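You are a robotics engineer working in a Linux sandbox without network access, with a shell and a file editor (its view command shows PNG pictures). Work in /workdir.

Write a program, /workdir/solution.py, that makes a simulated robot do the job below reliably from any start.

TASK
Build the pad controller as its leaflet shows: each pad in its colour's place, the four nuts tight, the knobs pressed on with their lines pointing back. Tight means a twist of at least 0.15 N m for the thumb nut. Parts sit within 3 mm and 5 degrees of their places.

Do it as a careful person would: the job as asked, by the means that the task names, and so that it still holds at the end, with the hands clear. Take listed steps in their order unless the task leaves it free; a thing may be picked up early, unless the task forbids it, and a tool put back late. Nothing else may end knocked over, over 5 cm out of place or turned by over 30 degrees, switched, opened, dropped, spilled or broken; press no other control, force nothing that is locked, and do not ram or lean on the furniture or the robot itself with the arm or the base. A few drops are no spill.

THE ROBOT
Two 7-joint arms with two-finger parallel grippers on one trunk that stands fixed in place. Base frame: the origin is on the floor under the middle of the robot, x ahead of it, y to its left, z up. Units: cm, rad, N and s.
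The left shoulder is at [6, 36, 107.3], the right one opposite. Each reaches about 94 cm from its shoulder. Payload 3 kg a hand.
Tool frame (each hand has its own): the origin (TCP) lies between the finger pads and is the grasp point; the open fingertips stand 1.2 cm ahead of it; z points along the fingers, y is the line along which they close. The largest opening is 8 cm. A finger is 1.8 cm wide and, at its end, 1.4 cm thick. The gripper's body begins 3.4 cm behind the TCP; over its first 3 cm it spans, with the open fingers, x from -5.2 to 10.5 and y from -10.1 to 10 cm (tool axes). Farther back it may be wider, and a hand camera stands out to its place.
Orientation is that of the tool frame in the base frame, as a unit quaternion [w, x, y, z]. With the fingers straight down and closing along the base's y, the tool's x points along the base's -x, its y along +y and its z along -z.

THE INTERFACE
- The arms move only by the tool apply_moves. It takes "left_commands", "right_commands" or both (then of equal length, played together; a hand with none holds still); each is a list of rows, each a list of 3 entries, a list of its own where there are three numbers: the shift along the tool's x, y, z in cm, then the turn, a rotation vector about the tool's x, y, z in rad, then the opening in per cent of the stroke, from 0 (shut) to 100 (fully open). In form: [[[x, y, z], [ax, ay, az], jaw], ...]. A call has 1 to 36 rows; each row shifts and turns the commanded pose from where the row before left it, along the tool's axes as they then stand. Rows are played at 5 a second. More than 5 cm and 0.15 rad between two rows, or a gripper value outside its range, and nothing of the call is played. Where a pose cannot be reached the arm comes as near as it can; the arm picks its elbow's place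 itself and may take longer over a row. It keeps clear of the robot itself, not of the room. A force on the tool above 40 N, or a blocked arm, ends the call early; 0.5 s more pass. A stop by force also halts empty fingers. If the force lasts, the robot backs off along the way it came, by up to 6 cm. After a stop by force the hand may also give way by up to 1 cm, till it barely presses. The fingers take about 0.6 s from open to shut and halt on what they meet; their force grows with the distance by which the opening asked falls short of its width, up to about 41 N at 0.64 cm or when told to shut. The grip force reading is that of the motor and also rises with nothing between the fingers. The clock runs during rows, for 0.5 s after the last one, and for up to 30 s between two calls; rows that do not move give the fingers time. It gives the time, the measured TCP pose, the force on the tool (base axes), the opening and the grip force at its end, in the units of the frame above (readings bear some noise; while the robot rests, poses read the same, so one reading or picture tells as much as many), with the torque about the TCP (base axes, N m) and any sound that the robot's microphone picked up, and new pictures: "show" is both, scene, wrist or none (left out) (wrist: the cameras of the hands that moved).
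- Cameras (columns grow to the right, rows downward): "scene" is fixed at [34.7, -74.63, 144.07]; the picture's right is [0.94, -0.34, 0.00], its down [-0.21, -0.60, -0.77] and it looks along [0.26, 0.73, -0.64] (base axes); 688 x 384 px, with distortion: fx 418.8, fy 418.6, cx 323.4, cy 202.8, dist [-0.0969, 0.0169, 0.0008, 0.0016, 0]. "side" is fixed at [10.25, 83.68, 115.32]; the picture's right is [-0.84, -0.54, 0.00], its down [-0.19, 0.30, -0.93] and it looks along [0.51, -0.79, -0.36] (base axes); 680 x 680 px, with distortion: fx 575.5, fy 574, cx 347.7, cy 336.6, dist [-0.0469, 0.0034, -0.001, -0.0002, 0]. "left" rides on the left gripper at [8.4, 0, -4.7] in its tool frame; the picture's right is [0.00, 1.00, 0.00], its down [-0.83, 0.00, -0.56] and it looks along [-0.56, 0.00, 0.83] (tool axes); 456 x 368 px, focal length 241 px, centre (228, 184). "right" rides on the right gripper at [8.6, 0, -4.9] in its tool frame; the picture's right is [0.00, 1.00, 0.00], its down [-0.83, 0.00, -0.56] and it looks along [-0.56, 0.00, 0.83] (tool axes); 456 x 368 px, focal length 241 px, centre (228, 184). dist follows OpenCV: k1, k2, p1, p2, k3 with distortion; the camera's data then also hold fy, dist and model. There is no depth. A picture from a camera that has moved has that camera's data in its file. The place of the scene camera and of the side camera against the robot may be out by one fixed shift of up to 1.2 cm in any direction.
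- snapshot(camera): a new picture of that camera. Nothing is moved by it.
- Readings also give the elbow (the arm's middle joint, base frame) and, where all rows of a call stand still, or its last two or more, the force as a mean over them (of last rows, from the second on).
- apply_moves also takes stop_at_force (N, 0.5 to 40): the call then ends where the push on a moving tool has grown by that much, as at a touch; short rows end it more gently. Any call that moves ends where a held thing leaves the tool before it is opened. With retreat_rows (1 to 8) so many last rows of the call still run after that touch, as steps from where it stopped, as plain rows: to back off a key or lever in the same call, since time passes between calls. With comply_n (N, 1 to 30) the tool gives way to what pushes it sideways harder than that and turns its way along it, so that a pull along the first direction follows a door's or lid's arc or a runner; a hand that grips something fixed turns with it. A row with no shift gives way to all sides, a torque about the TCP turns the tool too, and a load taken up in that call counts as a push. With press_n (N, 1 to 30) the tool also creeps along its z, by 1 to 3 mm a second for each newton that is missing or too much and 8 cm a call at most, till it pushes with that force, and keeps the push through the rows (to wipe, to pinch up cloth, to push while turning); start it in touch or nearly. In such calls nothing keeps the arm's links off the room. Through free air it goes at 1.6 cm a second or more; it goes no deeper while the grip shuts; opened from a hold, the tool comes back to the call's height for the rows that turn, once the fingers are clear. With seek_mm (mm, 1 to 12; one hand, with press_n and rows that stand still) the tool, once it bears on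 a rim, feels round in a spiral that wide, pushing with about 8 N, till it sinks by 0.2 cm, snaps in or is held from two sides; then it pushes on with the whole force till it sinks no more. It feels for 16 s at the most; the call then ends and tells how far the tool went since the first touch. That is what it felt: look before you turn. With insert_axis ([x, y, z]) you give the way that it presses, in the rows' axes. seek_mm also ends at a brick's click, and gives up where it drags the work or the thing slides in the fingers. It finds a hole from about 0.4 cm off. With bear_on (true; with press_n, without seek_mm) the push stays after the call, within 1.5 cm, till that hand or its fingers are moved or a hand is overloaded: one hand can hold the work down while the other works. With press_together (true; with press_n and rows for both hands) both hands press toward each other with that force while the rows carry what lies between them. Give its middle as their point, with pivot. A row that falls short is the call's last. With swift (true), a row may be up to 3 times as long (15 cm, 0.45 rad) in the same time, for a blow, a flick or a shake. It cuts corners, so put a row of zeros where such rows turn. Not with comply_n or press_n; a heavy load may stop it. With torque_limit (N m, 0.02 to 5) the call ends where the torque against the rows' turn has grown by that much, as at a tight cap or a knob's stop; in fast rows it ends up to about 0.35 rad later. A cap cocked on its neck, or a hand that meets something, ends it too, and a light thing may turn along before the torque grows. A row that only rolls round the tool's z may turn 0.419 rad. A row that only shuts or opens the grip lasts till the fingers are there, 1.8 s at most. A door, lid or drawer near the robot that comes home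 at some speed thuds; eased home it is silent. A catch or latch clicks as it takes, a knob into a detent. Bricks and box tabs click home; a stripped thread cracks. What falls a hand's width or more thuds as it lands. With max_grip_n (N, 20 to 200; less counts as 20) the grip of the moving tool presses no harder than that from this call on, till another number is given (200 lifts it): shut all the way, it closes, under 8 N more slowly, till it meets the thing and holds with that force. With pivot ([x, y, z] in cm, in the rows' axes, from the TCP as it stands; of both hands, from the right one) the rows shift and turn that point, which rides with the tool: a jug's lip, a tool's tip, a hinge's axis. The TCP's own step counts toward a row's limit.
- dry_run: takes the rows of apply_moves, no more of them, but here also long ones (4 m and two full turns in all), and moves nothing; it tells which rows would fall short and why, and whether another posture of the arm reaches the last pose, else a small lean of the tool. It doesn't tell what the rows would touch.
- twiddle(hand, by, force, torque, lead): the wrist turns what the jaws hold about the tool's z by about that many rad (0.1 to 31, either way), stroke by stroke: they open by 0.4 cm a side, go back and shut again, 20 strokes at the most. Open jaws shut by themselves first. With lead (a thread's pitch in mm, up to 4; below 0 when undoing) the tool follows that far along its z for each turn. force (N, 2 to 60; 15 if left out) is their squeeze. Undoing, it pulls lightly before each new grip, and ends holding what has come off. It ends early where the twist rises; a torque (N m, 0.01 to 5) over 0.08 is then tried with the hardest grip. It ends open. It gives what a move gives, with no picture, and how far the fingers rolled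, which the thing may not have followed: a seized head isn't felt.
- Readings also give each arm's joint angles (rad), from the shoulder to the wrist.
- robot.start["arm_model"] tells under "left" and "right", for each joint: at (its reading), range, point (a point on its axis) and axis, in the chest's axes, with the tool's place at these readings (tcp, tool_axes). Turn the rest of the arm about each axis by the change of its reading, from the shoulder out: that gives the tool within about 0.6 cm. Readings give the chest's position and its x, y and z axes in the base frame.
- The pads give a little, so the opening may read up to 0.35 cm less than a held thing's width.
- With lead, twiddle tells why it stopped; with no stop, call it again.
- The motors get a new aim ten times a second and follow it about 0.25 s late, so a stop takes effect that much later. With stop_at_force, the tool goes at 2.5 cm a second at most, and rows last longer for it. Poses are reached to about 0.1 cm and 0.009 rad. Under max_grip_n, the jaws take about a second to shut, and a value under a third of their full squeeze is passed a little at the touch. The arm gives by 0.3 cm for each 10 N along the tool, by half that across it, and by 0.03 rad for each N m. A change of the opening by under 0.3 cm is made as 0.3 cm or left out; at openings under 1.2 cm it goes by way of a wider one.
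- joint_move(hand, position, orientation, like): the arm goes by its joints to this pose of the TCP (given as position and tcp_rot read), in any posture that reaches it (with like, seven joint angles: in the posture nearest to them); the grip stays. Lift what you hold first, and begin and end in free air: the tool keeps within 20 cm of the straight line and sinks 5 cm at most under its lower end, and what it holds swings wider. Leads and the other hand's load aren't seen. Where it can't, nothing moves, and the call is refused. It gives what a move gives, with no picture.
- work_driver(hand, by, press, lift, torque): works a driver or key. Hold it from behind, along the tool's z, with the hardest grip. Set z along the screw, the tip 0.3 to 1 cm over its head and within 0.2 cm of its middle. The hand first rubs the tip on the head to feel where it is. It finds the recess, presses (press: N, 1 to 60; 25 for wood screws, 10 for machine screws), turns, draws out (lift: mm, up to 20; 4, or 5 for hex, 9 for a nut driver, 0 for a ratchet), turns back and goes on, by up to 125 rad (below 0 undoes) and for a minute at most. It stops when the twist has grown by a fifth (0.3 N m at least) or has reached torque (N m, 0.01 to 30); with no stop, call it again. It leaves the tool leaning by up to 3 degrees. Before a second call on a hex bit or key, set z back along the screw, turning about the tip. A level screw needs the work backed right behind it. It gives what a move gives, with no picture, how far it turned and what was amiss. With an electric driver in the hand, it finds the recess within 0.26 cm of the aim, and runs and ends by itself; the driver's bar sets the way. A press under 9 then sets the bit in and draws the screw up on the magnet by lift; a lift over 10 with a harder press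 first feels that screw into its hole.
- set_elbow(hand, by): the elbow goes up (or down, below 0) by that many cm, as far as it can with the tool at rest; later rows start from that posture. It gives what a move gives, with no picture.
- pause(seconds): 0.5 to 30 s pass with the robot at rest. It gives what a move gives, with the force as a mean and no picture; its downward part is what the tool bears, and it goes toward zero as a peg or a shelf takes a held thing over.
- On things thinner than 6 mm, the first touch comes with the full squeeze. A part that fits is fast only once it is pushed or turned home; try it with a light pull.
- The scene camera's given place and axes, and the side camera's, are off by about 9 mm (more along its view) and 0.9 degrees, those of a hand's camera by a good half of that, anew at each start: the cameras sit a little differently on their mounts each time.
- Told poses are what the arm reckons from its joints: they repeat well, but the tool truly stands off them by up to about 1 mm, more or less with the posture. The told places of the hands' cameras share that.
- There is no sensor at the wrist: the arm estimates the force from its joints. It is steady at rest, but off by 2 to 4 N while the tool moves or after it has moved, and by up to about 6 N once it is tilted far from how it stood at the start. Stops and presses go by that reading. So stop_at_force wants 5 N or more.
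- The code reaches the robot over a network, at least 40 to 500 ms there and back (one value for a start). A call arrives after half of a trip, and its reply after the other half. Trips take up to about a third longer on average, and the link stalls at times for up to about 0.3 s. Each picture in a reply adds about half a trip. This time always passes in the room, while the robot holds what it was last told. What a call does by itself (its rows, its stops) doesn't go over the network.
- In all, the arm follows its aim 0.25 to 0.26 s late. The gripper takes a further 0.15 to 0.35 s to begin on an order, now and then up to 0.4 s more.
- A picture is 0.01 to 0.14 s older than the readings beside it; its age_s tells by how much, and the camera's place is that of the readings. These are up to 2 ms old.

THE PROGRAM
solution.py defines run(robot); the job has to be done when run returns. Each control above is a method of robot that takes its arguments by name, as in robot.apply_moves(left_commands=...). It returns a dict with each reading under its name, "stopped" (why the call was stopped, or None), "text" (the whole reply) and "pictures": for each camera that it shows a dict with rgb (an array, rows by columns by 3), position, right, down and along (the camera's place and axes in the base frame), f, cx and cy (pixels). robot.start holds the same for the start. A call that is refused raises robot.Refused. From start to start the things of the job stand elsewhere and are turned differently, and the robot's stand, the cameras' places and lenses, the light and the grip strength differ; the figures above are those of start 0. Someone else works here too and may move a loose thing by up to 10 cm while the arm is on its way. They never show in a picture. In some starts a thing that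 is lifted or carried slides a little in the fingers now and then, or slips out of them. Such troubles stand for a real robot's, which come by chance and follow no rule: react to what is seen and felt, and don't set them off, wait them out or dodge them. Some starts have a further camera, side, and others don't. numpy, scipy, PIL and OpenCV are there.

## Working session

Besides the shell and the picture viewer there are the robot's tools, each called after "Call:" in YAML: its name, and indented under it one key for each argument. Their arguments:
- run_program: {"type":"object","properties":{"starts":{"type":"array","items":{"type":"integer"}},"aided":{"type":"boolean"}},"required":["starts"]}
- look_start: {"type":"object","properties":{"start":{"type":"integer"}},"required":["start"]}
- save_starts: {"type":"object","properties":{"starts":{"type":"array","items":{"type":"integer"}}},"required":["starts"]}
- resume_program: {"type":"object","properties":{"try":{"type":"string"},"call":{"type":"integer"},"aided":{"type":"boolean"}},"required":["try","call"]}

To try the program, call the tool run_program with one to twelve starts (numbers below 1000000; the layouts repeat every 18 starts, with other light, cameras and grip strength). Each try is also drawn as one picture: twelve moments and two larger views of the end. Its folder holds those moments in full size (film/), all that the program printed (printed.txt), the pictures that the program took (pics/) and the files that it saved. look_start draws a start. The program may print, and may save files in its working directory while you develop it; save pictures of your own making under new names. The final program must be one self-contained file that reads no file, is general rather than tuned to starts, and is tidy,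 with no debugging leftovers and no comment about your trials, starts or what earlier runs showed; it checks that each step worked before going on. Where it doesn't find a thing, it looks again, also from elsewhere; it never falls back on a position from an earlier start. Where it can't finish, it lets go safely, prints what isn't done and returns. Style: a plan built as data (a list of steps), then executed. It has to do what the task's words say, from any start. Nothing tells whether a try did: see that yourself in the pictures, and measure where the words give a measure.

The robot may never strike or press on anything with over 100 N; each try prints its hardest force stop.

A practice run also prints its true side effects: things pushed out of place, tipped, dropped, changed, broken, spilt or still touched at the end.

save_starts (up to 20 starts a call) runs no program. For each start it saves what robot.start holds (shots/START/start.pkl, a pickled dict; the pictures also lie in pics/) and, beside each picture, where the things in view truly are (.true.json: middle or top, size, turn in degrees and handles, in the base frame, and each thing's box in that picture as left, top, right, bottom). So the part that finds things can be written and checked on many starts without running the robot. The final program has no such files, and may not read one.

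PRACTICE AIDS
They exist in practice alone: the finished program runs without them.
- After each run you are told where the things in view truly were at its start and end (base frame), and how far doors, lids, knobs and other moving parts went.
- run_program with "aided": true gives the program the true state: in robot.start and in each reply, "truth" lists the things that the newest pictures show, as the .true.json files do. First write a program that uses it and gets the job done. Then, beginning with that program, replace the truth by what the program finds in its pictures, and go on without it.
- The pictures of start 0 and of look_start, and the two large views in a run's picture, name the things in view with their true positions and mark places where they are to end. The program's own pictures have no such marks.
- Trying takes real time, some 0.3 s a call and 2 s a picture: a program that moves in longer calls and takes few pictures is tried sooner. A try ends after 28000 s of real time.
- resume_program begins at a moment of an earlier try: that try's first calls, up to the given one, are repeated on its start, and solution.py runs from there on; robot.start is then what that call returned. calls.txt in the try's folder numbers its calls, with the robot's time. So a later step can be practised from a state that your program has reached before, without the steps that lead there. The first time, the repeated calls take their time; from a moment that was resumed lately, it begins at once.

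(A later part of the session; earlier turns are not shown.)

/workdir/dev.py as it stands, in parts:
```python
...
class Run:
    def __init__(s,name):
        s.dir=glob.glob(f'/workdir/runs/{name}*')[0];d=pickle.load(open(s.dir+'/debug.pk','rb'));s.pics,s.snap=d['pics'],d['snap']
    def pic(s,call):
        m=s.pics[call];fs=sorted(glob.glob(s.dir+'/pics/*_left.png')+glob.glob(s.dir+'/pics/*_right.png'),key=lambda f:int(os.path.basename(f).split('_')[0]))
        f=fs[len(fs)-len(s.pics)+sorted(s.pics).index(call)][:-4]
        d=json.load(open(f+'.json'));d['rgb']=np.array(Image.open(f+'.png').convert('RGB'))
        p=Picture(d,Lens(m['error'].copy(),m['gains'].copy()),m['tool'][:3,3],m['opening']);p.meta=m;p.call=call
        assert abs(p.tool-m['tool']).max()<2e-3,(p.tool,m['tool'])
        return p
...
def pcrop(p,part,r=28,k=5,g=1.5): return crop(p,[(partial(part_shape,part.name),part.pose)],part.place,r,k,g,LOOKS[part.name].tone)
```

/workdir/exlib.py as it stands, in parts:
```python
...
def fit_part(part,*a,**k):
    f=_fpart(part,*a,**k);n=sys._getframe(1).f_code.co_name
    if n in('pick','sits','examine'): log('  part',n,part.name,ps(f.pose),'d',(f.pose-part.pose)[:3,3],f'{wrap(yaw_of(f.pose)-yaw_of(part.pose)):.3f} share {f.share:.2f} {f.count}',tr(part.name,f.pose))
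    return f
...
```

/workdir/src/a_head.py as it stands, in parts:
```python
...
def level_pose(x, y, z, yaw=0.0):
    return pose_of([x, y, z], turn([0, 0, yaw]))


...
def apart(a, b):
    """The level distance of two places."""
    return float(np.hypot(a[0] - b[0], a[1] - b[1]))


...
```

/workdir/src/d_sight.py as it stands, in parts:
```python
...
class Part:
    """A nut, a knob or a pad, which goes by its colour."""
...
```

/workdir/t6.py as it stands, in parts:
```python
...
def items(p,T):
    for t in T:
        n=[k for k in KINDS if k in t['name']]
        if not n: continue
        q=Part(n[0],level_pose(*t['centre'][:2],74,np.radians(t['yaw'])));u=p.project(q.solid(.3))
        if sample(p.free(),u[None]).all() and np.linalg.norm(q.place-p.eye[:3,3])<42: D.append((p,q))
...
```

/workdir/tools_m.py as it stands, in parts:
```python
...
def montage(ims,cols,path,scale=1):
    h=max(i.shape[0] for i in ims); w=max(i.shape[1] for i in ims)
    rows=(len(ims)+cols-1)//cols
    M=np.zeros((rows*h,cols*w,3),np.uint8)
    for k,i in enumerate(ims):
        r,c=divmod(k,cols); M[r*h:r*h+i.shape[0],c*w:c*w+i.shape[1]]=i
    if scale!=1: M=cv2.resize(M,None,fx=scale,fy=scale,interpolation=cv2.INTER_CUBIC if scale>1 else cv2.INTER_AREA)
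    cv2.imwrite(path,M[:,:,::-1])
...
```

Call:
run_program:
  starts: [0,1,2,5,11,12,15,17]
  aided: true

```text
start 0: the program ran to its end; ended at 1841 s after 741 calls; force stops 0; side effects: none; picture: runs/027_start0/film.png
truly, at the start (base frame, cm): pad circuit board middle [68.9, 32.8, 77.3], turned 7.0 degrees; face plate middle [67.0, -17.6, 76.1], turned 176.0 degrees; yellow drum pad middle [61.4, 3.8, 74.7], turned -79.0 degrees; purple drum pad middle [57.6, 12.1, 74.7], turned 33.0 degrees; purple drum pad middle [48.4, -8.2, 74.7], turned -61.0 degrees; blue drum pad middle [50.4, 7.8, 74.7], turned 64.0 degrees; red drum pad middle [51.0, 20.0, 74.7], turned -24.0 degrees; yellow drum pad middle [55.3, 1.3, 74.7], turned 98.0 degrees; red drum pad middle [58.7, -4.8, 74.7], turned -67.0 degrees; blue drum pad middle [57.4, 19.2, 74.7], turned 117.0 degrees; thumb nut middle [59.3, -33.3, 74.7], turned -135.0 degrees; thumb nut middle [65.3, -38.4, 74.7], turned 54.0 degrees; thumb nut middle [53.2, -37.6, 74.7], turned 56.0 degrees; thumb nut middle [71.3, -30.8, 74.7], turned 43.0 degrees; black knob middle [55.3, 44.5, 74.9], turned -83.0 degrees; black knob middle [68.8, 46.0, 74.9], turned -67.0 degrees
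truly, at the end (base frame, cm): pad circuit board middle [67.9, 7.9, 76.9], turned -90.0 degrees; face plate middle [67.9, 7.9, 76.6], turned -90.0 degrees; yellow drum pad middle [63.5, 10.1, 76.5], turned -90.0 degrees; purple drum pad middle [67.9, 10.1, 76.5], turned 90.0 degrees; purple drum pad middle [67.9, 5.7, 76.5], turned 0.0 degrees; blue drum pad middle [67.9, 1.3, 76.5], turned 90.0 degrees; red drum pad middle [63.5, 5.7, 76.5], turned -90.0 degrees; yellow drum pad middle [67.9, 14.5, 76.5], turned 0.0 degrees; red drum pad middle [63.5, 14.6, 76.5], turned -90.0 degrees; blue drum pad middle [63.5, 1.3, 76.5], turned 90.0 degrees; thumb nut middle [52.8, -23.1, 75.0], turned -100.0 degrees; thumb nut middle [55.6, 22.0, 74.7], turned -152.0 degrees; thumb nut middle [53.2, -37.6, 74.7], turned 56.0 degrees; thumb nut middle [72.9, 19.0, 77.5], turned 21.0 degrees; black knob middle [55.3, 44.5, 74.9], turned -83.0 degrees; black knob middle [68.8, 46.0, 74.9], turned -67.0 degrees
lay the board on the base: the board has slipped out of the fingers
seat pad 5: the fingers didn't close on the red
tighten nut 1: the nut isn't in its place
tighten nut 1: the nut has slipped out of the fingers
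tighten nut 1: the nut has slipped out of the fingers
tighten nut 1: the nut doesn't go into its place
tighten nut 1: the nut has slipped out of the fingers
tighten nut 1: the nut doesn't go into its place
Not done: tighten nut 1; tighten nut 4; tighten nut 2; tighten nut 3; press on knob 1; press on knob 2; press on knob 3
calls 741 pics 173 sim 1840.6 real 1558 cpu 43

start 1: the program ran to its end; ended at 1343 s after 572 calls; force stops 0; side effects: none; picture: runs/027_start1/film.png
truly, at the start (base frame, cm): pad circuit board middle [67.0, 18.3, 77.3], turned 4.0 degrees; face plate middle [64.0, -30.0, 76.1], turned -179.0 degrees; yellow drum pad middle [57.1, -10.6, 74.7], turned -99.0 degrees; purple drum pad middle [45.9, 17.8, 74.7], turned 109.0 degrees; purple drum pad middle [46.5, -14.5, 74.7], turned -59.0 degrees; blue drum pad middle [55.0, 5.0, 74.7], turned 43.0 degrees; red drum pad middle [43.6, -27.4, 74.7], turned 107.0 degrees; yellow drum pad middle [57.3, -4.6, 74.7], turned -98.0 degrees; red drum pad middle [53.2, -16.9, 74.7], turned -80.0 degrees; blue drum pad middle [45.4, -0.6, 74.7], turned -125.0 degrees; thumb nut middle [48.9, -41.5, 74.7], turned 145.0 degrees; thumb nut middle [48.2, -36.7, 74.7], turned -108.0 degrees; thumb nut middle [55.6, -41.3, 74.7], turned -66.0 degrees; thumb nut middle [81.2, -31.8, 74.7], turned -96.0 degrees; black knob middle [48.6, 27.8, 74.9], turned -33.0 degrees; black knob middle [53.4, 33.0, 74.9], turned -138.0 degrees
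truly, at the end (base frame, cm): pad circuit board middle [66.6, -7.1, 76.9], turned -89.0 degrees; face plate middle [66.6, -7.1, 76.6], turned -89.0 degrees; yellow drum pad middle [62.2, -4.9, 76.5], turned -89.0 degrees; purple drum pad middle [66.6, -9.3, 76.5], turned 91.0 degrees; purple drum pad middle [66.5, -4.9, 76.5], turned 0.0 degrees; blue drum pad middle [62.3, -13.7, 76.5], turned 1.0 degrees; red drum pad middle [62.2, -9.4, 76.5], turned -89.0 degrees; yellow drum pad middle [66.5, -0.5, 76.5], turned -89.0 degrees; red drum pad middle [62.1, -0.5, 76.5], turned 1.0 degrees; blue drum pad middle [66.6, -13.7, 76.5], turned 1.0 degrees; thumb nut middle [48.9, -41.5, 74.7], turned 145.0 degrees; thumb nut middle [54.5, 3.8, 74.7], turned -49.0 degrees; thumb nut middle [55.6, -41.3, 74.7], turned -66.0 degrees; thumb nut middle [71.4, 4.1, 77.5], turned 149.0 degrees; black knob middle [48.6, 27.8, 74.9], turned -33.0 degrees; black knob middle [53.4, 33.0, 74.9], turned -138.0 degrees
seat pad 6: the yellow has slipped out of the fingers
tighten nut 1: the nut isn't in its place
tighten nut 1: the left hand didn't get where it was sent
tighten nut 1: the left hand didn't get where it was sent
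tighten nut 1: the left hand didn't get where it was sent
tighten nut 1: the nut doesn't go into its place
tighten nut 1: the nut doesn't go into its place
Not done: tighten nut 1; tighten nut 4; tighten nut 2; tighten nut 3; press on knob 1; press on knob 2; press on knob 3
calls 572 pics 139 sim 1343.2 real 1234 cpu 32

start 2: the program ran to its end; ended at 2037 s after 688 calls; force stops 0; side effects: none; picture: runs/027_start2/film.png
truly, at the start (base frame, cm): pad circuit board middle [58.5, 13.7, 77.3], turned 5.0 degrees; face plate middle [58.9, -39.1, 76.1], turned -179.0 degrees; yellow drum pad middle [45.8, -10.5, 74.7], turned -94.0 degrees; purple drum pad middle [40.8, 16.3, 74.7], turned -153.0 degrees; purple drum pad middle [50.4, -22.8, 74.7], turned -6.0 degrees; blue drum pad middle [48.6, -28.4, 74.7], turned -88.0 degrees; red drum pad middle [37.4, -14.7, 74.7], turned -81.0 degrees; yellow drum pad middle [42.0, -0.5, 74.7], turned -35.0 degrees; red drum pad middle [50.1, -3.4, 74.7], turned -66.0 degrees; blue drum pad middle [52.1, -12.6, 74.7], turned 131.0 degrees; thumb nut middle [47.8, -49.8, 74.7], turned -157.0 degrees; thumb nut middle [41.0, -23.9, 74.7], turned 24.0 degrees; thumb nut middle [42.0, -56.1, 74.7], turned -174.0 degrees; thumb nut middle [76.3, -54.7, 74.7], turned 68.0 degrees; black knob middle [44.3, 26.2, 74.9], turned -70.0 degrees; black knob middle [49.6, 27.7, 74.9], turned -108.0 degrees
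truly, at the end (base frame, cm): pad circuit board middle [59.0, -11.9, 76.9], turned -90.0 degrees; face plate middle [59.0, -12.0, 76.6], turned -90.0 degrees; yellow drum pad middle [59.1, -5.3, 76.5], turned -90.0 degrees; purple drum pad middle [59.0, -14.1, 76.5], turned 180.0 degrees; purple drum pad middle [59.0, -9.7, 76.5], turned 90.0 degrees; blue drum pad middle [54.6, -18.5, 76.5], turned -180.0 degrees; red drum pad middle [54.6, -14.1, 76.5], turned -90.0 degrees; yellow drum pad middle [54.6, -9.7, 76.5], turned 0.0 degrees; red drum pad middle [54.7, -5.3, 76.5], turned 0.0 degrees; blue drum pad middle [59.0, -18.5, 76.5], turned 180.0 degrees; thumb nut middle [53.9, -23.1, 77.5], turned 178.0 degrees; thumb nut middle [64.0, -0.9, 77.5], turned -25.0 degrees; thumb nut middle [44.6, -12.4, 74.7], turned -9.0 degrees; thumb nut middle [63.9, -23.1, 77.5], turned 5.0 degrees; black knob middle [44.3, 26.2, 74.9], turned -70.0 degrees; black knob middle [49.6, 27.7, 74.9], turned -108.0 degrees
tighten nut 2: the nut isn't in its place
tighten nut 2: the right hand didn't get where it was sent
tighten nut 2: the nut doesn't go into its place
tighten nut 2: the nut doesn't go into its place
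tighten nut 2: the nut doesn't go into its place
tighten nut 2: the nut doesn't go into its place
Not done: tighten nut 2; tighten nut 3; press on knob 1; press on knob 2; press on knob 3
calls 688 pics 149 sim 2037.0 real 2500 cpu 31

start 5: the program ran to its end; ended at 1092 s after 484 calls; force stops 0; side effects: pad nut1 is still touched; picture: runs/027_start5/film.png
truly, at the start (base frame, cm): pad circuit board middle [73.8, 32.6, 77.3], turned -5.0 degrees; face plate middle [75.1, -19.1, 76.1], turned -178.0 degrees; yellow drum pad middle [58.5, 12.8, 74.7], turned -177.0 degrees; purple drum pad middle [62.3, 3.8, 74.7], turned 12.0 degrees; purple drum pad middle [57.4, -15.2, 74.7], turned 20.0 degrees; blue drum pad middle [65.7, 15.1, 74.7], turned -106.0 degrees; red drum pad middle [54.4, 1.7, 74.7], turned -179.0 degrees; yellow drum pad middle [55.1, 35.0, 74.7], turned -65.0 degrees; red drum pad middle [62.9, -3.3, 74.7], turned -110.0 degrees; blue drum pad middle [53.2, 16.2, 74.7], turned 87.0 degrees; thumb nut middle [63.8, -30.3, 74.7], turned -93.0 degrees; thumb nut middle [55.6, -28.8, 74.7], turned 70.0 degrees; thumb nut middle [73.2, -32.5, 74.7], turned -137.0 degrees; thumb nut middle [86.7, -31.0, 74.7], turned 46.0 degrees; black knob middle [57.8, 46.4, 74.9], turned -15.0 degrees; black knob middle [74.7, 46.7, 74.9], turned 94.0 degrees
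truly, at the end (base frame, cm): pad circuit board middle [64.9, 15.8, 77.9], turned -89.0 degrees; face plate middle [64.9, 15.8, 77.6], turned -88.0 degrees; yellow drum pad middle [64.7, 22.4, 78.1], turned 91.0 degrees; purple drum pad middle [64.8, 18.0, 77.7], turned 1.0 degrees; purple drum pad middle [64.9, 13.6, 77.3], turned 91.0 degrees; blue drum pad middle [60.6, 9.1, 76.9], turned -89.0 degrees; red drum pad middle [60.3, 22.3, 78.1], turned -89.0 degrees; yellow drum pad middle [60.4, 17.9, 77.7], turned -89.0 degrees; red drum pad middle [60.5, 13.5, 77.3], turned -179.0 degrees; blue drum pad middle [65.0, 9.2, 77.0], turned 1.0 degrees; thumb nut middle [69.6, 26.9, 79.5], turned -64.0 degrees; thumb nut middle [55.6, -28.8, 74.7], turned 70.0 degrees; thumb nut middle [73.2, -32.5, 74.7], turned -137.0 degrees; thumb nut middle [86.7, -31.0, 74.7], turned 46.0 degrees; black knob middle [57.8, 46.4, 74.9], turned -15.0 degrees; black knob middle [74.7, 46.7, 74.9], turned 94.0 degrees
tighten nut 1: the nut isn't in its place
tighten nut 1: the left hand didn't get where it was sent
tighten nut 1: the left hand didn't get where it was sent
tighten nut 1: the left hand didn't get where it was sent
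tighten nut 1: the left hand didn't get where it was sent
tighten nut 1: the left hand didn't get where it was sent
Not done: tighten nut 1; tighten nut 4; tighten nut 2; tighten nut 3; press on knob 1; press on knob 2; press on knob 3
calls 484 pics 100 sim 1091.7 real 967 cpu 26

start 11: the program ran to its end; ended at 1353 s after 506 calls; force stops 0; side effects: pad nut1 is still touched; picture: runs/027_start11/film.png
truly, at the start (base frame, cm): pad circuit board middle [68.9, 17.3, 77.3], turned 3.0 degrees; face plate middle [67.6, -32.6, 76.1], turned -179.0 degrees; yellow drum pad middle [53.2, -46.7, 74.7], turned 117.0 degrees; purple drum pad middle [51.0, 5.2, 74.7], turned 108.0 degrees; purple drum pad middle [50.7, -21.5, 74.7], turned 175.0 degrees; blue drum pad middle [60.6, 3.0, 74.7], turned 133.0 degrees; red drum pad middle [57.6, -15.4, 74.7], turned -61.0 degrees; yellow drum pad middle [53.7, -2.5, 74.7], turned 10.0 degrees; red drum pad middle [59.5, -4.7, 74.7], turned 100.0 degrees; blue drum pad middle [51.7, 32.7, 74.7], turned -101.0 degrees; thumb nut middle [62.6, -20.0, 74.7], turned 64.0 degrees; thumb nut middle [65.6, -46.8, 74.7], turned -175.0 degrees; thumb nut middle [50.8, -34.1, 74.7], turned 122.0 degrees; thumb nut middle [87.9, -37.4, 74.7], turned 84.0 degrees; black knob middle [52.6, 26.5, 74.9], turned -45.0 degrees; black knob middle [61.7, 31.8, 74.9], turned -166.0 degrees
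truly, at the end (base frame, cm): pad circuit board middle [64.6, 0.5, 78.1], turned -84.0 degrees; face plate middle [64.5, 0.5, 77.8], turned -84.0 degrees; yellow drum pad middle [60.0, 2.2, 78.6], turned 96.0 degrees; purple drum pad middle [64.3, 2.7, 77.7], turned 96.0 degrees; purple drum pad middle [64.7, -1.7, 77.7], turned -84.0 degrees; blue drum pad middle [65.2, -6.1, 77.7], turned -84.0 degrees; red drum pad middle [59.5, 6.6, 78.6], turned 6.0 degrees; yellow drum pad middle [63.8, 7.0, 77.7], turned -84.0 degrees; red drum pad middle [60.5, -2.2, 78.6], turned 96.0 degrees; blue drum pad middle [60.9, -6.5, 78.6], turned -84.0 degrees; thumb nut middle [68.4, 12.1, 77.6], turned 43.0 degrees; thumb nut middle [65.6, -46.8, 74.7], turned -175.0 degrees; thumb nut middle [50.8, -34.1, 74.7], turned 122.0 degrees; thumb nut middle [87.9, -37.4, 74.7], turned 84.0 degrees; black knob middle [52.6, 26.5, 74.9], turned -45.0 degrees; black knob middle [61.7, 31.8, 74.9], turned -166.0 degrees
tighten nut 1: the nut has slipped out of the fingers
tighten nut 1: the nut isn't in its place
tighten nut 1: the left hand didn't get where it was sent
tighten nut 1: the left hand didn't get where it was sent
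tighten nut 1: the left hand didn't get where it was sent
tighten nut 1: the left hand didn't get where it was sent
Not done: tighten nut 1; tighten nut 4; tighten nut 2; tighten nut 3; press on knob 1; press on knob 2; press on knob 3
calls 506 pics 115 sim 1353.0 real 1161 cpu 30

start 12: the program ran to its end; ended at 1044 s after 547 calls; force stops 0; side effects: none; picture: runs/027_start12/film.png
truly, at the start (base frame, cm): pad circuit board middle [70.4, 29.5, 77.3], turned -1.0 degrees; face plate middle [67.5, -22.0, 76.1], turned -180.0 degrees; yellow drum pad middle [52.4, 23.9, 74.7], turned 123.0 degrees; purple drum pad middle [50.8, 37.6, 74.7], turned 111.0 degrees; purple drum pad middle [48.9, -9.6, 74.7], turned 54.0 degrees; blue drum pad middle [60.2, 4.3, 74.7], turned -118.0 degrees; red drum pad middle [60.8, -2.4, 74.7], turned -82.0 degrees; yellow drum pad middle [51.4, 15.0, 74.7], turned 32.0 degrees; red drum pad middle [49.6, -24.3, 74.7], turned -163.0 degrees; blue drum pad middle [59.0, 12.0, 74.7], turned -87.0 degrees; thumb nut middle [55.8, -10.3, 74.7], turned -64.0 degrees; thumb nut middle [91.1, -18.9, 74.7], turned 163.0 degrees; thumb nut middle [70.4, -34.5, 74.7], turned 98.0 degrees; thumb nut middle [78.3, -36.5, 74.7], turned 122.0 degrees; black knob middle [51.7, 29.2, 74.9], turned -83.0 degrees; black knob middle [61.6, 41.1, 74.9], turned -127.0 degrees
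truly, at the end (base frame, cm): pad circuit board middle [69.1, 3.1, 76.9], turned -90.0 degrees; face plate middle [69.1, 3.0, 76.6], turned -90.0 degrees; yellow drum pad middle [64.7, 5.2, 76.5], turned 90.0 degrees; purple drum pad middle [69.1, 0.8, 76.5], turned 90.0 degrees; purple drum pad middle [69.1, 5.3, 76.5], turned 0.0 degrees; blue drum pad middle [69.1, -3.6, 76.5], turned -90.0 degrees; red drum pad middle [64.7, 9.6, 76.5], turned 0.0 degrees; yellow drum pad middle [69.1, 9.6, 76.5], turned -90.0 degrees; red drum pad middle [64.7, 0.8, 76.5], turned -180.0 degrees; blue drum pad middle [64.7, -3.6, 76.5], turned 0.0 degrees; thumb nut middle [55.8, -10.3, 74.7], turned -64.0 degrees; thumb nut middle [91.1, -18.9, 74.7], turned 163.0 degrees; thumb nut middle [70.4, -34.5, 74.7], turned 98.0 degrees; thumb nut middle [78.3, -36.5, 74.7], turned 122.0 degrees; black knob middle [51.7, 29.2, 74.9], turned -83.0 degrees; black knob middle [61.6, 41.1, 74.9], turned -127.0 degrees
seat pad 6: the yellow has slipped out of the fingers
lay the face plate over the pads: the plate has slipped out of the fingers
lay the face plate over the pads: the plate has slipped out of the fingers
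lay the face plate over the pads: the fingers didn't close on the plate
lay the face plate over the pads: the fingers didn't close on the plate
lay the face plate over the pads: the fingers didn't close on the plate
lay the face plate over the pads: the fingers didn't close on the plate
Not done: lay the face plate over the pads; tighten nut 1; tighten nut 4; tighten nut 2; tighten nut 3; press on knob 1; press on knob 2; press on knob 3
calls 547 pics 126 sim 1043.5 real 771 cpu 47

start 15: the program ran to its end; ended at 2406 s after 739 calls; force stops 0; side effects: none; picture: runs/027_start15/film.png
truly, at the start (base frame, cm): pad circuit board middle [73.3, 12.6, 77.3], turned -2.0 degrees; face plate middle [74.6, -35.1, 76.1], turned -177.0 degrees; yellow drum pad middle [60.0, -47.9, 74.7], turned 99.0 degrees; purple drum pad middle [56.3, 13.3, 74.7], turned -55.0 degrees; purple drum pad middle [61.7, -16.9, 74.7], turned -87.0 degrees; blue drum pad middle [64.2, -2.5, 74.7], turned 157.0 degrees; red drum pad middle [64.3, -10.3, 74.7], turned -112.0 degrees; yellow drum pad middle [53.8, 1.3, 74.7], turned -57.0 degrees; red drum pad middle [55.8, -12.5, 74.7], turned -5.0 degrees; blue drum pad middle [58.0, -26.3, 74.7], turned -50.0 degrees; thumb nut middle [58.9, -42.4, 74.7], turned 161.0 degrees; thumb nut middle [68.5, -46.2, 74.7], turned 64.0 degrees; thumb nut middle [73.8, -49.5, 74.7], turned 53.0 degrees; thumb nut middle [86.4, -49.2, 74.7], turned 158.0 degrees; black knob middle [55.2, 23.8, 74.9], turned -52.0 degrees; black knob middle [68.2, 25.6, 74.9], turned -128.0 degrees
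truly, at the end (base frame, cm): pad circuit board middle [65.3, -11.8, 76.9], turned -91.0 degrees; face plate middle [65.3, -11.8, 76.6], turned -91.0 degrees; yellow drum pad middle [60.9, -9.5, 76.5], turned 89.0 degrees; purple drum pad middle [65.3, -9.6, 76.5], turned -91.0 degrees; purple drum pad middle [65.2, -14.0, 76.5], turned -91.0 degrees; blue drum pad middle [60.8, -18.3, 76.5], turned 89.0 degrees; red drum pad middle [61.0, -5.1, 76.5], turned -1.0 degrees; yellow drum pad middle [65.4, -5.2, 76.5], turned 179.0 degrees; red drum pad middle [60.8, -13.9, 76.5], turned -1.0 degrees; blue drum pad middle [65.1, -18.4, 76.5], turned -91.0 degrees; thumb nut middle [70.4, -0.8, 77.5], turned 112.0 degrees; thumb nut middle [60.0, -22.8, 77.5], turned -51.0 degrees; thumb nut middle [70.0, -23.0, 77.5], turned 79.0 degrees; thumb nut middle [60.4, -0.6, 77.5], turned 66.0 degrees; black knob middle [55.2, 23.8, 74.9], turned -52.0 degrees; black knob middle [68.2, 25.6, 74.9], turned -128.0 degrees
bring the base within reach: the yellow has slipped out of the fingers
tighten nut 3: the nut isn't in its place
tighten nut 3: the left hand didn't get where it was sent
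tighten nut 3: the left hand didn't get where it was sent
tighten nut 3: the left hand didn't get where it was sent
tighten nut 3: the left hand didn't get where it was sent
tighten nut 3: the left hand didn't get where it was sent
Not done: tighten nut 3; press on knob 1; press on knob 2; press on knob 3
calls 739 pics 189 sim 2405.9 real 2342 cpu 38

start 17: the program ran to its end; ended at 1426 s after 525 calls; force stops 0; side effects: pad nut2 is still touched; picture: runs/027_start17/film.png
truly, at the start (base frame, cm): pad circuit board middle [78.0, 17.4, 77.3], turned 2.0 degrees; face plate middle [80.1, -36.5, 76.1], turned 174.0 degrees; yellow drum pad middle [67.3, -6.7, 74.7], turned 23.0 degrees; purple drum pad middle [57.5, 11.5, 74.7], turned 61.0 degrees; purple drum pad middle [58.1, -23.7, 74.7], turned 171.0 degrees; blue drum pad middle [56.5, 1.8, 74.7], turned 17.0 degrees; red drum pad middle [56.6, -16.0, 74.7], turned -54.0 degrees; yellow drum pad middle [56.7, -3.6, 74.7], turned -97.0 degrees; red drum pad middle [66.6, -24.3, 74.7], turned 9.0 degrees; blue drum pad middle [62.4, -0.6, 74.7], turned -161.0 degrees; thumb nut middle [62.1, -43.0, 74.7], turned 164.0 degrees; thumb nut middle [63.3, -15.3, 74.7], turned 33.0 degrees; thumb nut middle [65.3, -48.1, 74.7], turned -115.0 degrees; thumb nut middle [89.9, -14.0, 74.7], turned -141.0 degrees; black knob middle [55.6, 25.7, 74.9], turned -31.0 degrees; black knob middle [65.3, 30.2, 74.9], turned -152.0 degrees
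truly, at the end (base frame, cm): pad circuit board middle [72.5, 0.2, 77.7], turned -82.0 degrees; face plate middle [72.5, 0.2, 77.4], turned -82.0 degrees; yellow drum pad middle [67.9, 1.8, 77.5], turned 8.0 degrees; purple drum pad middle [72.2, 2.4, 77.5], turned 98.0 degrees; purple drum pad middle [72.8, -2.0, 77.2], turned -83.0 degrees; blue drum pad middle [73.4, -6.3, 76.9], turned 8.0 degrees; red drum pad middle [67.3, 6.1, 77.8], turned 8.0 degrees; yellow drum pad middle [71.6, 6.7, 77.8], turned -82.0 degrees; red drum pad middle [68.5, -2.6, 77.2], turned 98.0 degrees; blue drum pad middle [69.0, -6.9, 76.9], turned -172.0 degrees; thumb nut middle [62.1, -43.0, 74.7], turned 164.0 degrees; thumb nut middle [75.9, 11.8, 79.1], turned 42.0 degrees; thumb nut middle [65.3, -48.1, 74.7], turned -115.0 degrees; thumb nut middle [89.9, -14.0, 74.7], turned -141.0 degrees; black knob middle [55.6, 25.7, 74.9], turned -31.0 degrees; black knob middle [65.3, 30.2, 74.9], turned -152.0 degrees
bring the base within reach: the blue isn't as it was seen
tighten nut 1: the nut isn't in its place
tighten nut 1: the left hand didn't get where it was sent
tighten nut 1: the left hand didn't get where it was sent
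tighten nut 1: the left hand didn't get where it was sent
tighten nut 1: the left hand didn't get where it was sent
tighten nut 1: the left hand didn't get where it was sent
Not done: tighten nut 1; tighten nut 4; tighten nut 2; tighten nut 3; press on knob 1; press on knob 2; press on knob 3
calls 525 pics 108 sim 1426.2 real 1321 cpu 28
```

```bash
cd /workdir; for s in 0 1 2 5 11 15 17; do echo "--- $s"; grep -n "== tighten\|!!\|twiddle f\|fit bring_over\|offset\|wiggle\|TQ" runs/027_start$s/log.txt | sed -n '/tighten nut 1/,$p' | cut -c1-200 | awk '/didn.t get where/{exit} {print}' | head -$([ $s = 15 ] && echo 40 || echo 9); done
```

```text
--- 0
658: 490 == tighten nut 1 989.3
700: 520   fit bring_over 324 [67.967 7.926 76.741 y-1.575 t0.000 0.000] d [-0.004 -0.068  0.041] -0.004 share 0.89 84
713: 532   twiddle fingers rolled: 19.897; strokes: 7 [72.95, 18.95, 78.96] -3.348 [-0.07, -0.07, -0.29]
714: 533   twiddle fingers rolled: 15.708; strokes: 6 [72.86, 19.0, 78.72] -3.337 [-0.09, 0.0, -0.07]
715: 534   twiddle fingers rolled: 14.504; strokes: 7 [72.83, 18.95, 78.9] -1.269 [-0.14, 0.01, -0.18]
716: 535   twiddle fingers rolled: 14.835; strokes: 7 [72.82, 18.92, 79.03] -3.32 [-0.01, -0.28, -0.18]
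720: 539   pic left offset<offset [72.720 18.930 82.924 y2.298 t0.019 0.006]
721: 539 !! the nut isn't in its place
747: 557 == tighten nut 1 1393.7
--- 1
557: 419 == tighten nut 1 765.5
576: 431   fit bring_over 324 [66.608 -7.085 76.694 y-1.566 t0.000 0.000] d [-0.029  0.034 -0.006] -0.000 share 0.90 82
585: 439   twiddle fingers rolled: 16.581; strokes: 6 [71.53, 4.08, 79.01] 1.859 [0.1, 0.04, -0.11]
586: 440   twiddle fingers rolled: 15.708; strokes: 6 [71.48, 4.0, 78.72] 1.866 [0.22, 0.13, -0.14]
587: 441   twiddle fingers rolled: 11.1; strokes: 6 [71.51, 4.09, 78.65] 0.496 [0.11, -0.08, -0.09]
588: 442   twiddle fingers rolled: 13.98; strokes: 6 [71.44, 4.11, 78.59] 1.778 [0.03, -0.01, -0.12]
592: 446   pic right offset<offset [71.430 4.050 82.494 y-1.318 t-0.001 -0.001]
593: 446 !! the nut isn't in its place
--- 2
531: 405 == tighten nut 1 688.7
550: 417   fit bring_over 324 [59.182 -11.976 76.633 y-1.574 t0.000 0.000] d [ 0.014  0.005 -0.067] 0.001 share 0.96 73
562: 428   twiddle fingers rolled: 17.453; strokes: 7 [64.32, -1.0, 79.02] 1.976 [0.26, -0.1, 0.04]
563: 429   twiddle fingers rolled: 15.708; strokes: 6 [64.22, -1.01, 78.96] 2.018 [0.21, 0.04, 0.17]
564: 430   twiddle fingers rolled: 10.647; strokes: 6 [64.17, -0.98, 78.91] 0.363 [0.07, 0.02, -0.02]
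565: 431   twiddle fingers rolled: 11.589; strokes: 8 [64.13, -1.01, 78.89] -0.492 [0.12, 0.04, 0.08]
569: 435   pic right offset<offset [64.180 -1.070 82.809 y1.187 t0.004 0.016]
570: 435   offset nut [-0.008  0.006] [64.219 -0.892 76.633 y-0.003 t0.000 0.000] true [64.1 -0.9 77.5] -24.0 tilt 0 [76.7, 78.2]
576: 441   twiddle fingers rolled: 14.731; strokes: 9 [64.12, -0.92, 78.66] -0.382 [0.11, -0.25, -0.14]
--- 5
539: 413 == tighten nut 1 793.9
581: 443   fit bring_over 324 [68.023 8.107 76.755 y-1.567 t0.000 0.000] d [ 0.06  -0.057  0.055] -0.003 share 0.84 62
590: 451   twiddle fingers rolled: 20.001; strokes: 7 [72.92, 19.15, 79.06] -2.288 [-0.06, -0.04, 0.14]
591: 452   twiddle fingers rolled: 16.93; strokes: 6 [72.88, 19.13, 78.94] -3.362 [0.12, 0.18, 0.04]
593: 453   twiddle fingers rolled: 4.747; strokes: 4; stopped: the twist at the wrist rose to the torque asked for [72.72, 19.16, 78.98] -2.011 [-0.21, -0.03, 0.2]
597: 457   pic left offset<offset [72.690 19.180 82.969 y-2.533 t0.013 0.006]
598: 457 !! the nut isn't in its place
--- 11
537: 408 == tighten nut 1 905.5
554: 418 !! the nut has slipped out of the fingers
578: 435 == tighten nut 1 985.8
598: 448   fit bring_over 324 [68.066 -6.979 76.756 y-1.565 t0.000 0.000] d [ 0.142 -0.077  0.056] 0.002 share 0.91 86
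611: 460   twiddle fingers rolled: 20.001; strokes: 7 [72.94, 4.18, 78.9] -3.183 [-0.01, -0.09, 0.03]
612: 461   twiddle fingers rolled: 15.882; strokes: 6 [72.93, 4.17, 78.61] -3.341 [-0.01, 0.15, 0.04]
614: 462   twiddle fingers rolled: 11.432; strokes: 9; stopped: the twist at the wrist rose to the torque asked for [72.87, 4.2, 78.69] 0.545 [0.02, 0.07, -0.02]
618: 466   pic left offset<offset [72.840 4.240 82.672 y0.127 t0.007 -0.005]
619: 466 !! the nut isn't in its place
--- 15
585: 441 == tighten nut 1 961.8
604: 453   fit bring_over 324 [65.252 -11.848 76.641 y-1.574 t0.000 0.000] d [ 0.023  0.027 -0.059] -0.000 share 0.94 79
611: 457 > wiggle [70.318 -0.765 78.418 y0.037 t-0.000 -0.000] 0.12 0.03
612: 458     mv r wiggle [70.27 -0.8  79.28] e [-0.05 -0.04 -0.04] [-0.006  0.002  0.001] F [-0.1 -1.   0.3] w 1.88
616: 462   twiddle fingers rolled: 17.279; strokes: 7 [70.25, -0.74, 78.85] 1.943 [-0.15, 0.23, -0.16]
617: 463   twiddle fingers rolled: 15.708; strokes: 6 [70.29, -0.83, 78.67] 1.92 [0.04, 0.2, -0.14]
619: 464   twiddle fingers rolled: 11.083; strokes: 8; stopped: the twist at the wrist rose to the torque asked for [70.34, -0.84, 78.61] -2.203 [0.05, 0.27, -0.03]
623: 468   pic right offset<offset [70.360 -0.840 82.493 y2.979 t0.002 0.001]
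624: 468   offset nut [-0.045 -0.026] [70.290 -0.766 76.641 y-0.003 t0.000 0.000] true [70.3 -0.8 77.5] 112.0 tilt 0 [76.7, 78.2]
625: 468 == tighten nut 4 1207.9
644: 480   fit bring_over 324 [65.299 -11.881 76.674 y-1.579 t0.000 0.000] d [ 0.047 -0.033 -0.026] -0.005 share 0.86 80
653: 487   twiddle fingers rolled: 19.548; strokes: 7 [60.12, -22.97, 79.0] 2.079 [0.04, 0.14, -0.09]
654: 488   twiddle fingers rolled: 15.708; strokes: 6 [60.11, -22.97, 78.91] 2.065 [-0.13, 0.29, -0.04]
655: 489   twiddle fingers rolled: 12.392; strokes: 7 [60.09, -22.96, 78.96] 1.974 [-0.16, -0.1, 0.02]
657: 490   twiddle fingers rolled: 5.044; strokes: 4; stopped: the twist at the wrist rose to the torque asked for [60.13, -22.98, 78.92] 0.988 [-0.12, 0.2, -0.03]
661: 494   pic right offset<offset [60.110 -22.980 82.883 y-0.936 t0.004 -0.001]
662: 494   offset nut [-0.108  0.012] [60.205 -22.939 76.674 y-0.008 t0.000 0.000] true [ 60.1 -22.9  77.5] -50.0 tilt 0 [76.7, 78.2]
663: 494 == tighten nut 2 1476.0
682: 506   fit bring_over 324 [65.300 -11.892 76.676 y-1.579 t0.000 0.000] d [ 0.    -0.011 -0.024] -0.000 share 0.92 57
693: 514 > wiggle [70.201 -22.979 78.379 y1.620 t0.000 0.000] 0.12 0.03
694: 515     mv r wiggle [ 70.18 -22.95  79.22] e [-0.02  0.03 -0.04] [-0.003 -0.    -0.001] F [-1.8 -2.2  0.9] w 1.88
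699: 520   twiddle fingers rolled: 19.373; strokes: 7 [70.16, -23.05, 78.9] 1.977 [-0.14, 0.31, 0.1]
700: 521   twiddle fingers rolled: 15.708; strokes: 6 [70.14, -23.04, 78.61] 1.995 [-0.14, 0.11, 0.08]
702: 522   twiddle fingers rolled: 4.869; strokes: 4; stopped: the twist at the wrist rose to the torque asked for [70.12, -23.05, 78.56] 0.831 [-0.19, 0.09, -0.08]
706: 526   pic right offset<offset [70.130 -23.110 82.463 y-0.733 t-0.009 0.012]
707: 526   offset nut [-0.116 -0.03 ] [70.204 -23.035 76.676 y2.086 t0.000 0.000] true [ 70.1 -23.   77.5] 79.0 tilt 0 [76.7, 78.2]
708: 526 == tighten nut 3 1695.8
749: 556   fit bring_over 324 [65.293 -11.813 76.638 y-1.582 t0.000 0.000] d [-0.006  0.079 -0.062] -0.003 share 0.89 58
756: 560 > wiggle [60.430 -0.701 78.360 y1.864 t0.000 0.000] 0.12 0.03
757: 561     mv r wiggle [60.4  -0.7  79.29] e [-0.03  0.    0.04] [-0.     0.    -0.004] F [-1.3 -2.5  1.5] w 1.88
763: 567   twiddle fingers rolled: 19.199; strokes: 7 [60.45, -0.63, 78.82] 2.025 [-0.19, 0.16, -0.02]
764: 568   twiddle fingers rolled: 15.708; strokes: 6 [60.42, -0.68, 78.63] 2.021 [0.02, 0.17, 0.08]
766: 569   twiddle fingers rolled: 11.833; strokes: 8; stopped: the twist at the wrist rose to the torque asked for [60.47, -0.59, 78.49] -1.337 [0.02, 0.18, 0.02]
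770: 573   pic right offset<offset [60.460 -0.660 82.423 y2.204 t-0.007 0.027]
771: 573 !! the nut isn't in its place
791: 587 == tighten nut 3 2019.1
--- 17
573: 440 == tighten nut 1 930.1
615: 470   fit bring_over 324 [68.598 -7.007 76.694 y-1.562 t0.000 0.000] d [ 0.041  0.092 -0.006] 0.004 share 0.85 75
628: 482   twiddle fingers rolled: 20.001; strokes: 7 [73.45, 4.12, 78.94] -2.588 [0.17, 0.09, 0.05]
629: 483   twiddle fingers rolled: 16.581; strokes: 6 [73.37, 4.16, 78.92] -3.4 [0.23, -0.14, 0.06]
630: 484   twiddle fingers rolled: 14.486; strokes: 7 [73.41, 4.14, 78.98] -1.283 [0.11, 0.11, -0.03]
631: 485   twiddle fingers rolled: 11.519; strokes: 8 [73.44, 4.12, 79.08] -3.334 [0.25, 0.04, 0.02]
635: 489   pic left offset<offset [73.300 4.070 83.032 y2.214 t0.019 0.004]
636: 489   offset nut [ 0.173 -0.041] [73.498 4.138 76.694 y1.056 t0.000 0.000] true [73.4  4.1 77.5] 34.0 tilt 0 [76.7, 78.2]
641: 494   twiddle fingers rolled: 14.085; strokes: 8; stopped: the twist at the wrist rose to the torque asked for [73.38, 4.19, 78.75] -1.981 [0.11, -0.09, -0.14]
```

```bash
cd /workdir; cat > t9.py <<'E'
from dev import *
ims=[]
for s in (0,1,2,5,11,15,17):
    r=Run(f'027_start{s}/'[:-1]+'' ) if False else None
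E
sed -i "s#glob.glob(f'/workdir/runs/{name}\*')\[0\]#sorted(glob.glob(f'/workdir/runs/{name}*'),key=len)[0]#" dev.py
cat > t9.py <<'E'
from dev import *
ims=[]
for s in (0,1,2,5,11,15,17):
    r=Run(f'027_start{s}')
    for c,m in r.pics.items():
        if not m['tag'].startswith('offset'): continue
        p=r.pic(c);T=[t for t in m['truth'] if 'nut' in t['name']];t=min(T,key=lambda t:apart(t['centre'],p.tool[:3,3]))
        part=Part('nut',level_pose(*t['centre'][:2],76.7))
        out=[]
        for fr in ((2,),(0,1),(0,1,2)):
            f=fit_part(part,[p],(5,4,3,2),fr);out.append(f'{(f.pose-part.pose)[:3,3]} {f.share:.2f} {f.count}')
        print(s,c,t['centre'],t['foot_top_z'],*out)
        if len(ims)<12: ims.append(pcrop(p,part,40,3,1.0))
montage(ims,4,'tmp/m1.png',1)
E
python t9.py
```

```text
0 539 [72.9, 19.0, 77.5] [76.7, 78.2] [0.    0.    0.091] 0.31 19 [-0.11  -0.048  0.   ] 0.89 54 [-0.172  0.016 -0.118] 0.87 53
1 446 [71.4, 4.1, 77.5] [76.7, 78.2] [0.    0.    0.079] 0.92 56 [ 0.012 -0.069  0.   ] 0.95 58 [-0.009 -0.008  0.073] 0.97 59
2 435 [64.1, -0.9, 77.5] [76.7, 78.2] [ 0.     0.    -0.016] 0.36 22 [ 0.09  -0.043  0.   ] 0.89 54 [ 0.093 -0.035 -0.01 ] 0.89 54
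2 446 [64.0, -0.9, 77.5] [76.7, 78.2] [0.    0.    0.094] 0.56 34 [ 0.101 -0.021  0.   ] 0.92 56 [ 0.067 -0.038  0.048] 0.97 59
2 473 [54.0, -23.1, 77.5] [76.7, 78.2] [0.    0.    0.078] 0.39 24 [ 0.095 -0.061  0.   ] 0.92 56 [ 0.158 -0.023 -0.09 ] 0.92 56
2 504 [63.9, -23.1, 77.5] [76.7, 78.2] [ 0.     0.    -0.071] 0.85 52 [0.048 0.025 0.   ] 0.92 56 [0.088 0.086 0.103] 0.95 58
5 457 [72.8, 19.2, 77.5] [76.7, 78.2] [0.    0.    0.056] 0.90 55 [-0.043  0.003  0.   ] 0.84 51 [0.095 0.099 0.215] 0.98 60
11 466 [72.9, 4.2, 77.5] [76.7, 78.2] [0.    0.    0.077] 0.82 50 [0.054 0.04  0.   ] 0.97 59 [-0.025  0.025  0.105] 0.95 58
15 468 [70.3, -0.8, 77.5] [76.7, 78.2] [ 0.     0.    -0.088] 0.87 54 [ 0.075 -0.036  0.   ] 0.90 56 [ 0.081 -0.037  0.007] 0.90 56
15 494 [60.1, -22.9, 77.5] [76.7, 78.2] [0.    0.    0.007] 0.94 58 [ 0.    -0.024  0.   ] 0.82 51 [-0.011 -0.012  0.027] 0.84 52
15 526 [70.1, -23.0, 77.5] [76.7, 78.2] [0.    0.    0.014] 0.80 49 [ 0.004 -0.012  0.   ] 0.80 49 [-0.148  0.111  0.288] 0.87 53
15 573 [60.4, -0.6, 77.5] [76.7, 78.2] [ 0.     0.    -0.058] 0.39 24 [0.121 0.02  0.   ] 0.90 56 [ 0.263 -0.159  0.307] 0.98 61
17 489 [73.4, 4.1, 77.5] [76.7, 78.2] [0.    0.    0.082] 0.74 46 [-0.011  0.078  0.   ] 0.95 59 [ 0.126 -0.085  0.286] 0.97 59
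17 498 [73.4, 4.1, 77.5] [76.7, 78.2] [0.    0.    0.046] 0.61 37 [-0.062  0.041  0.   ] 0.97 59 [0.011 0.082 0.103] 1.00 61
```

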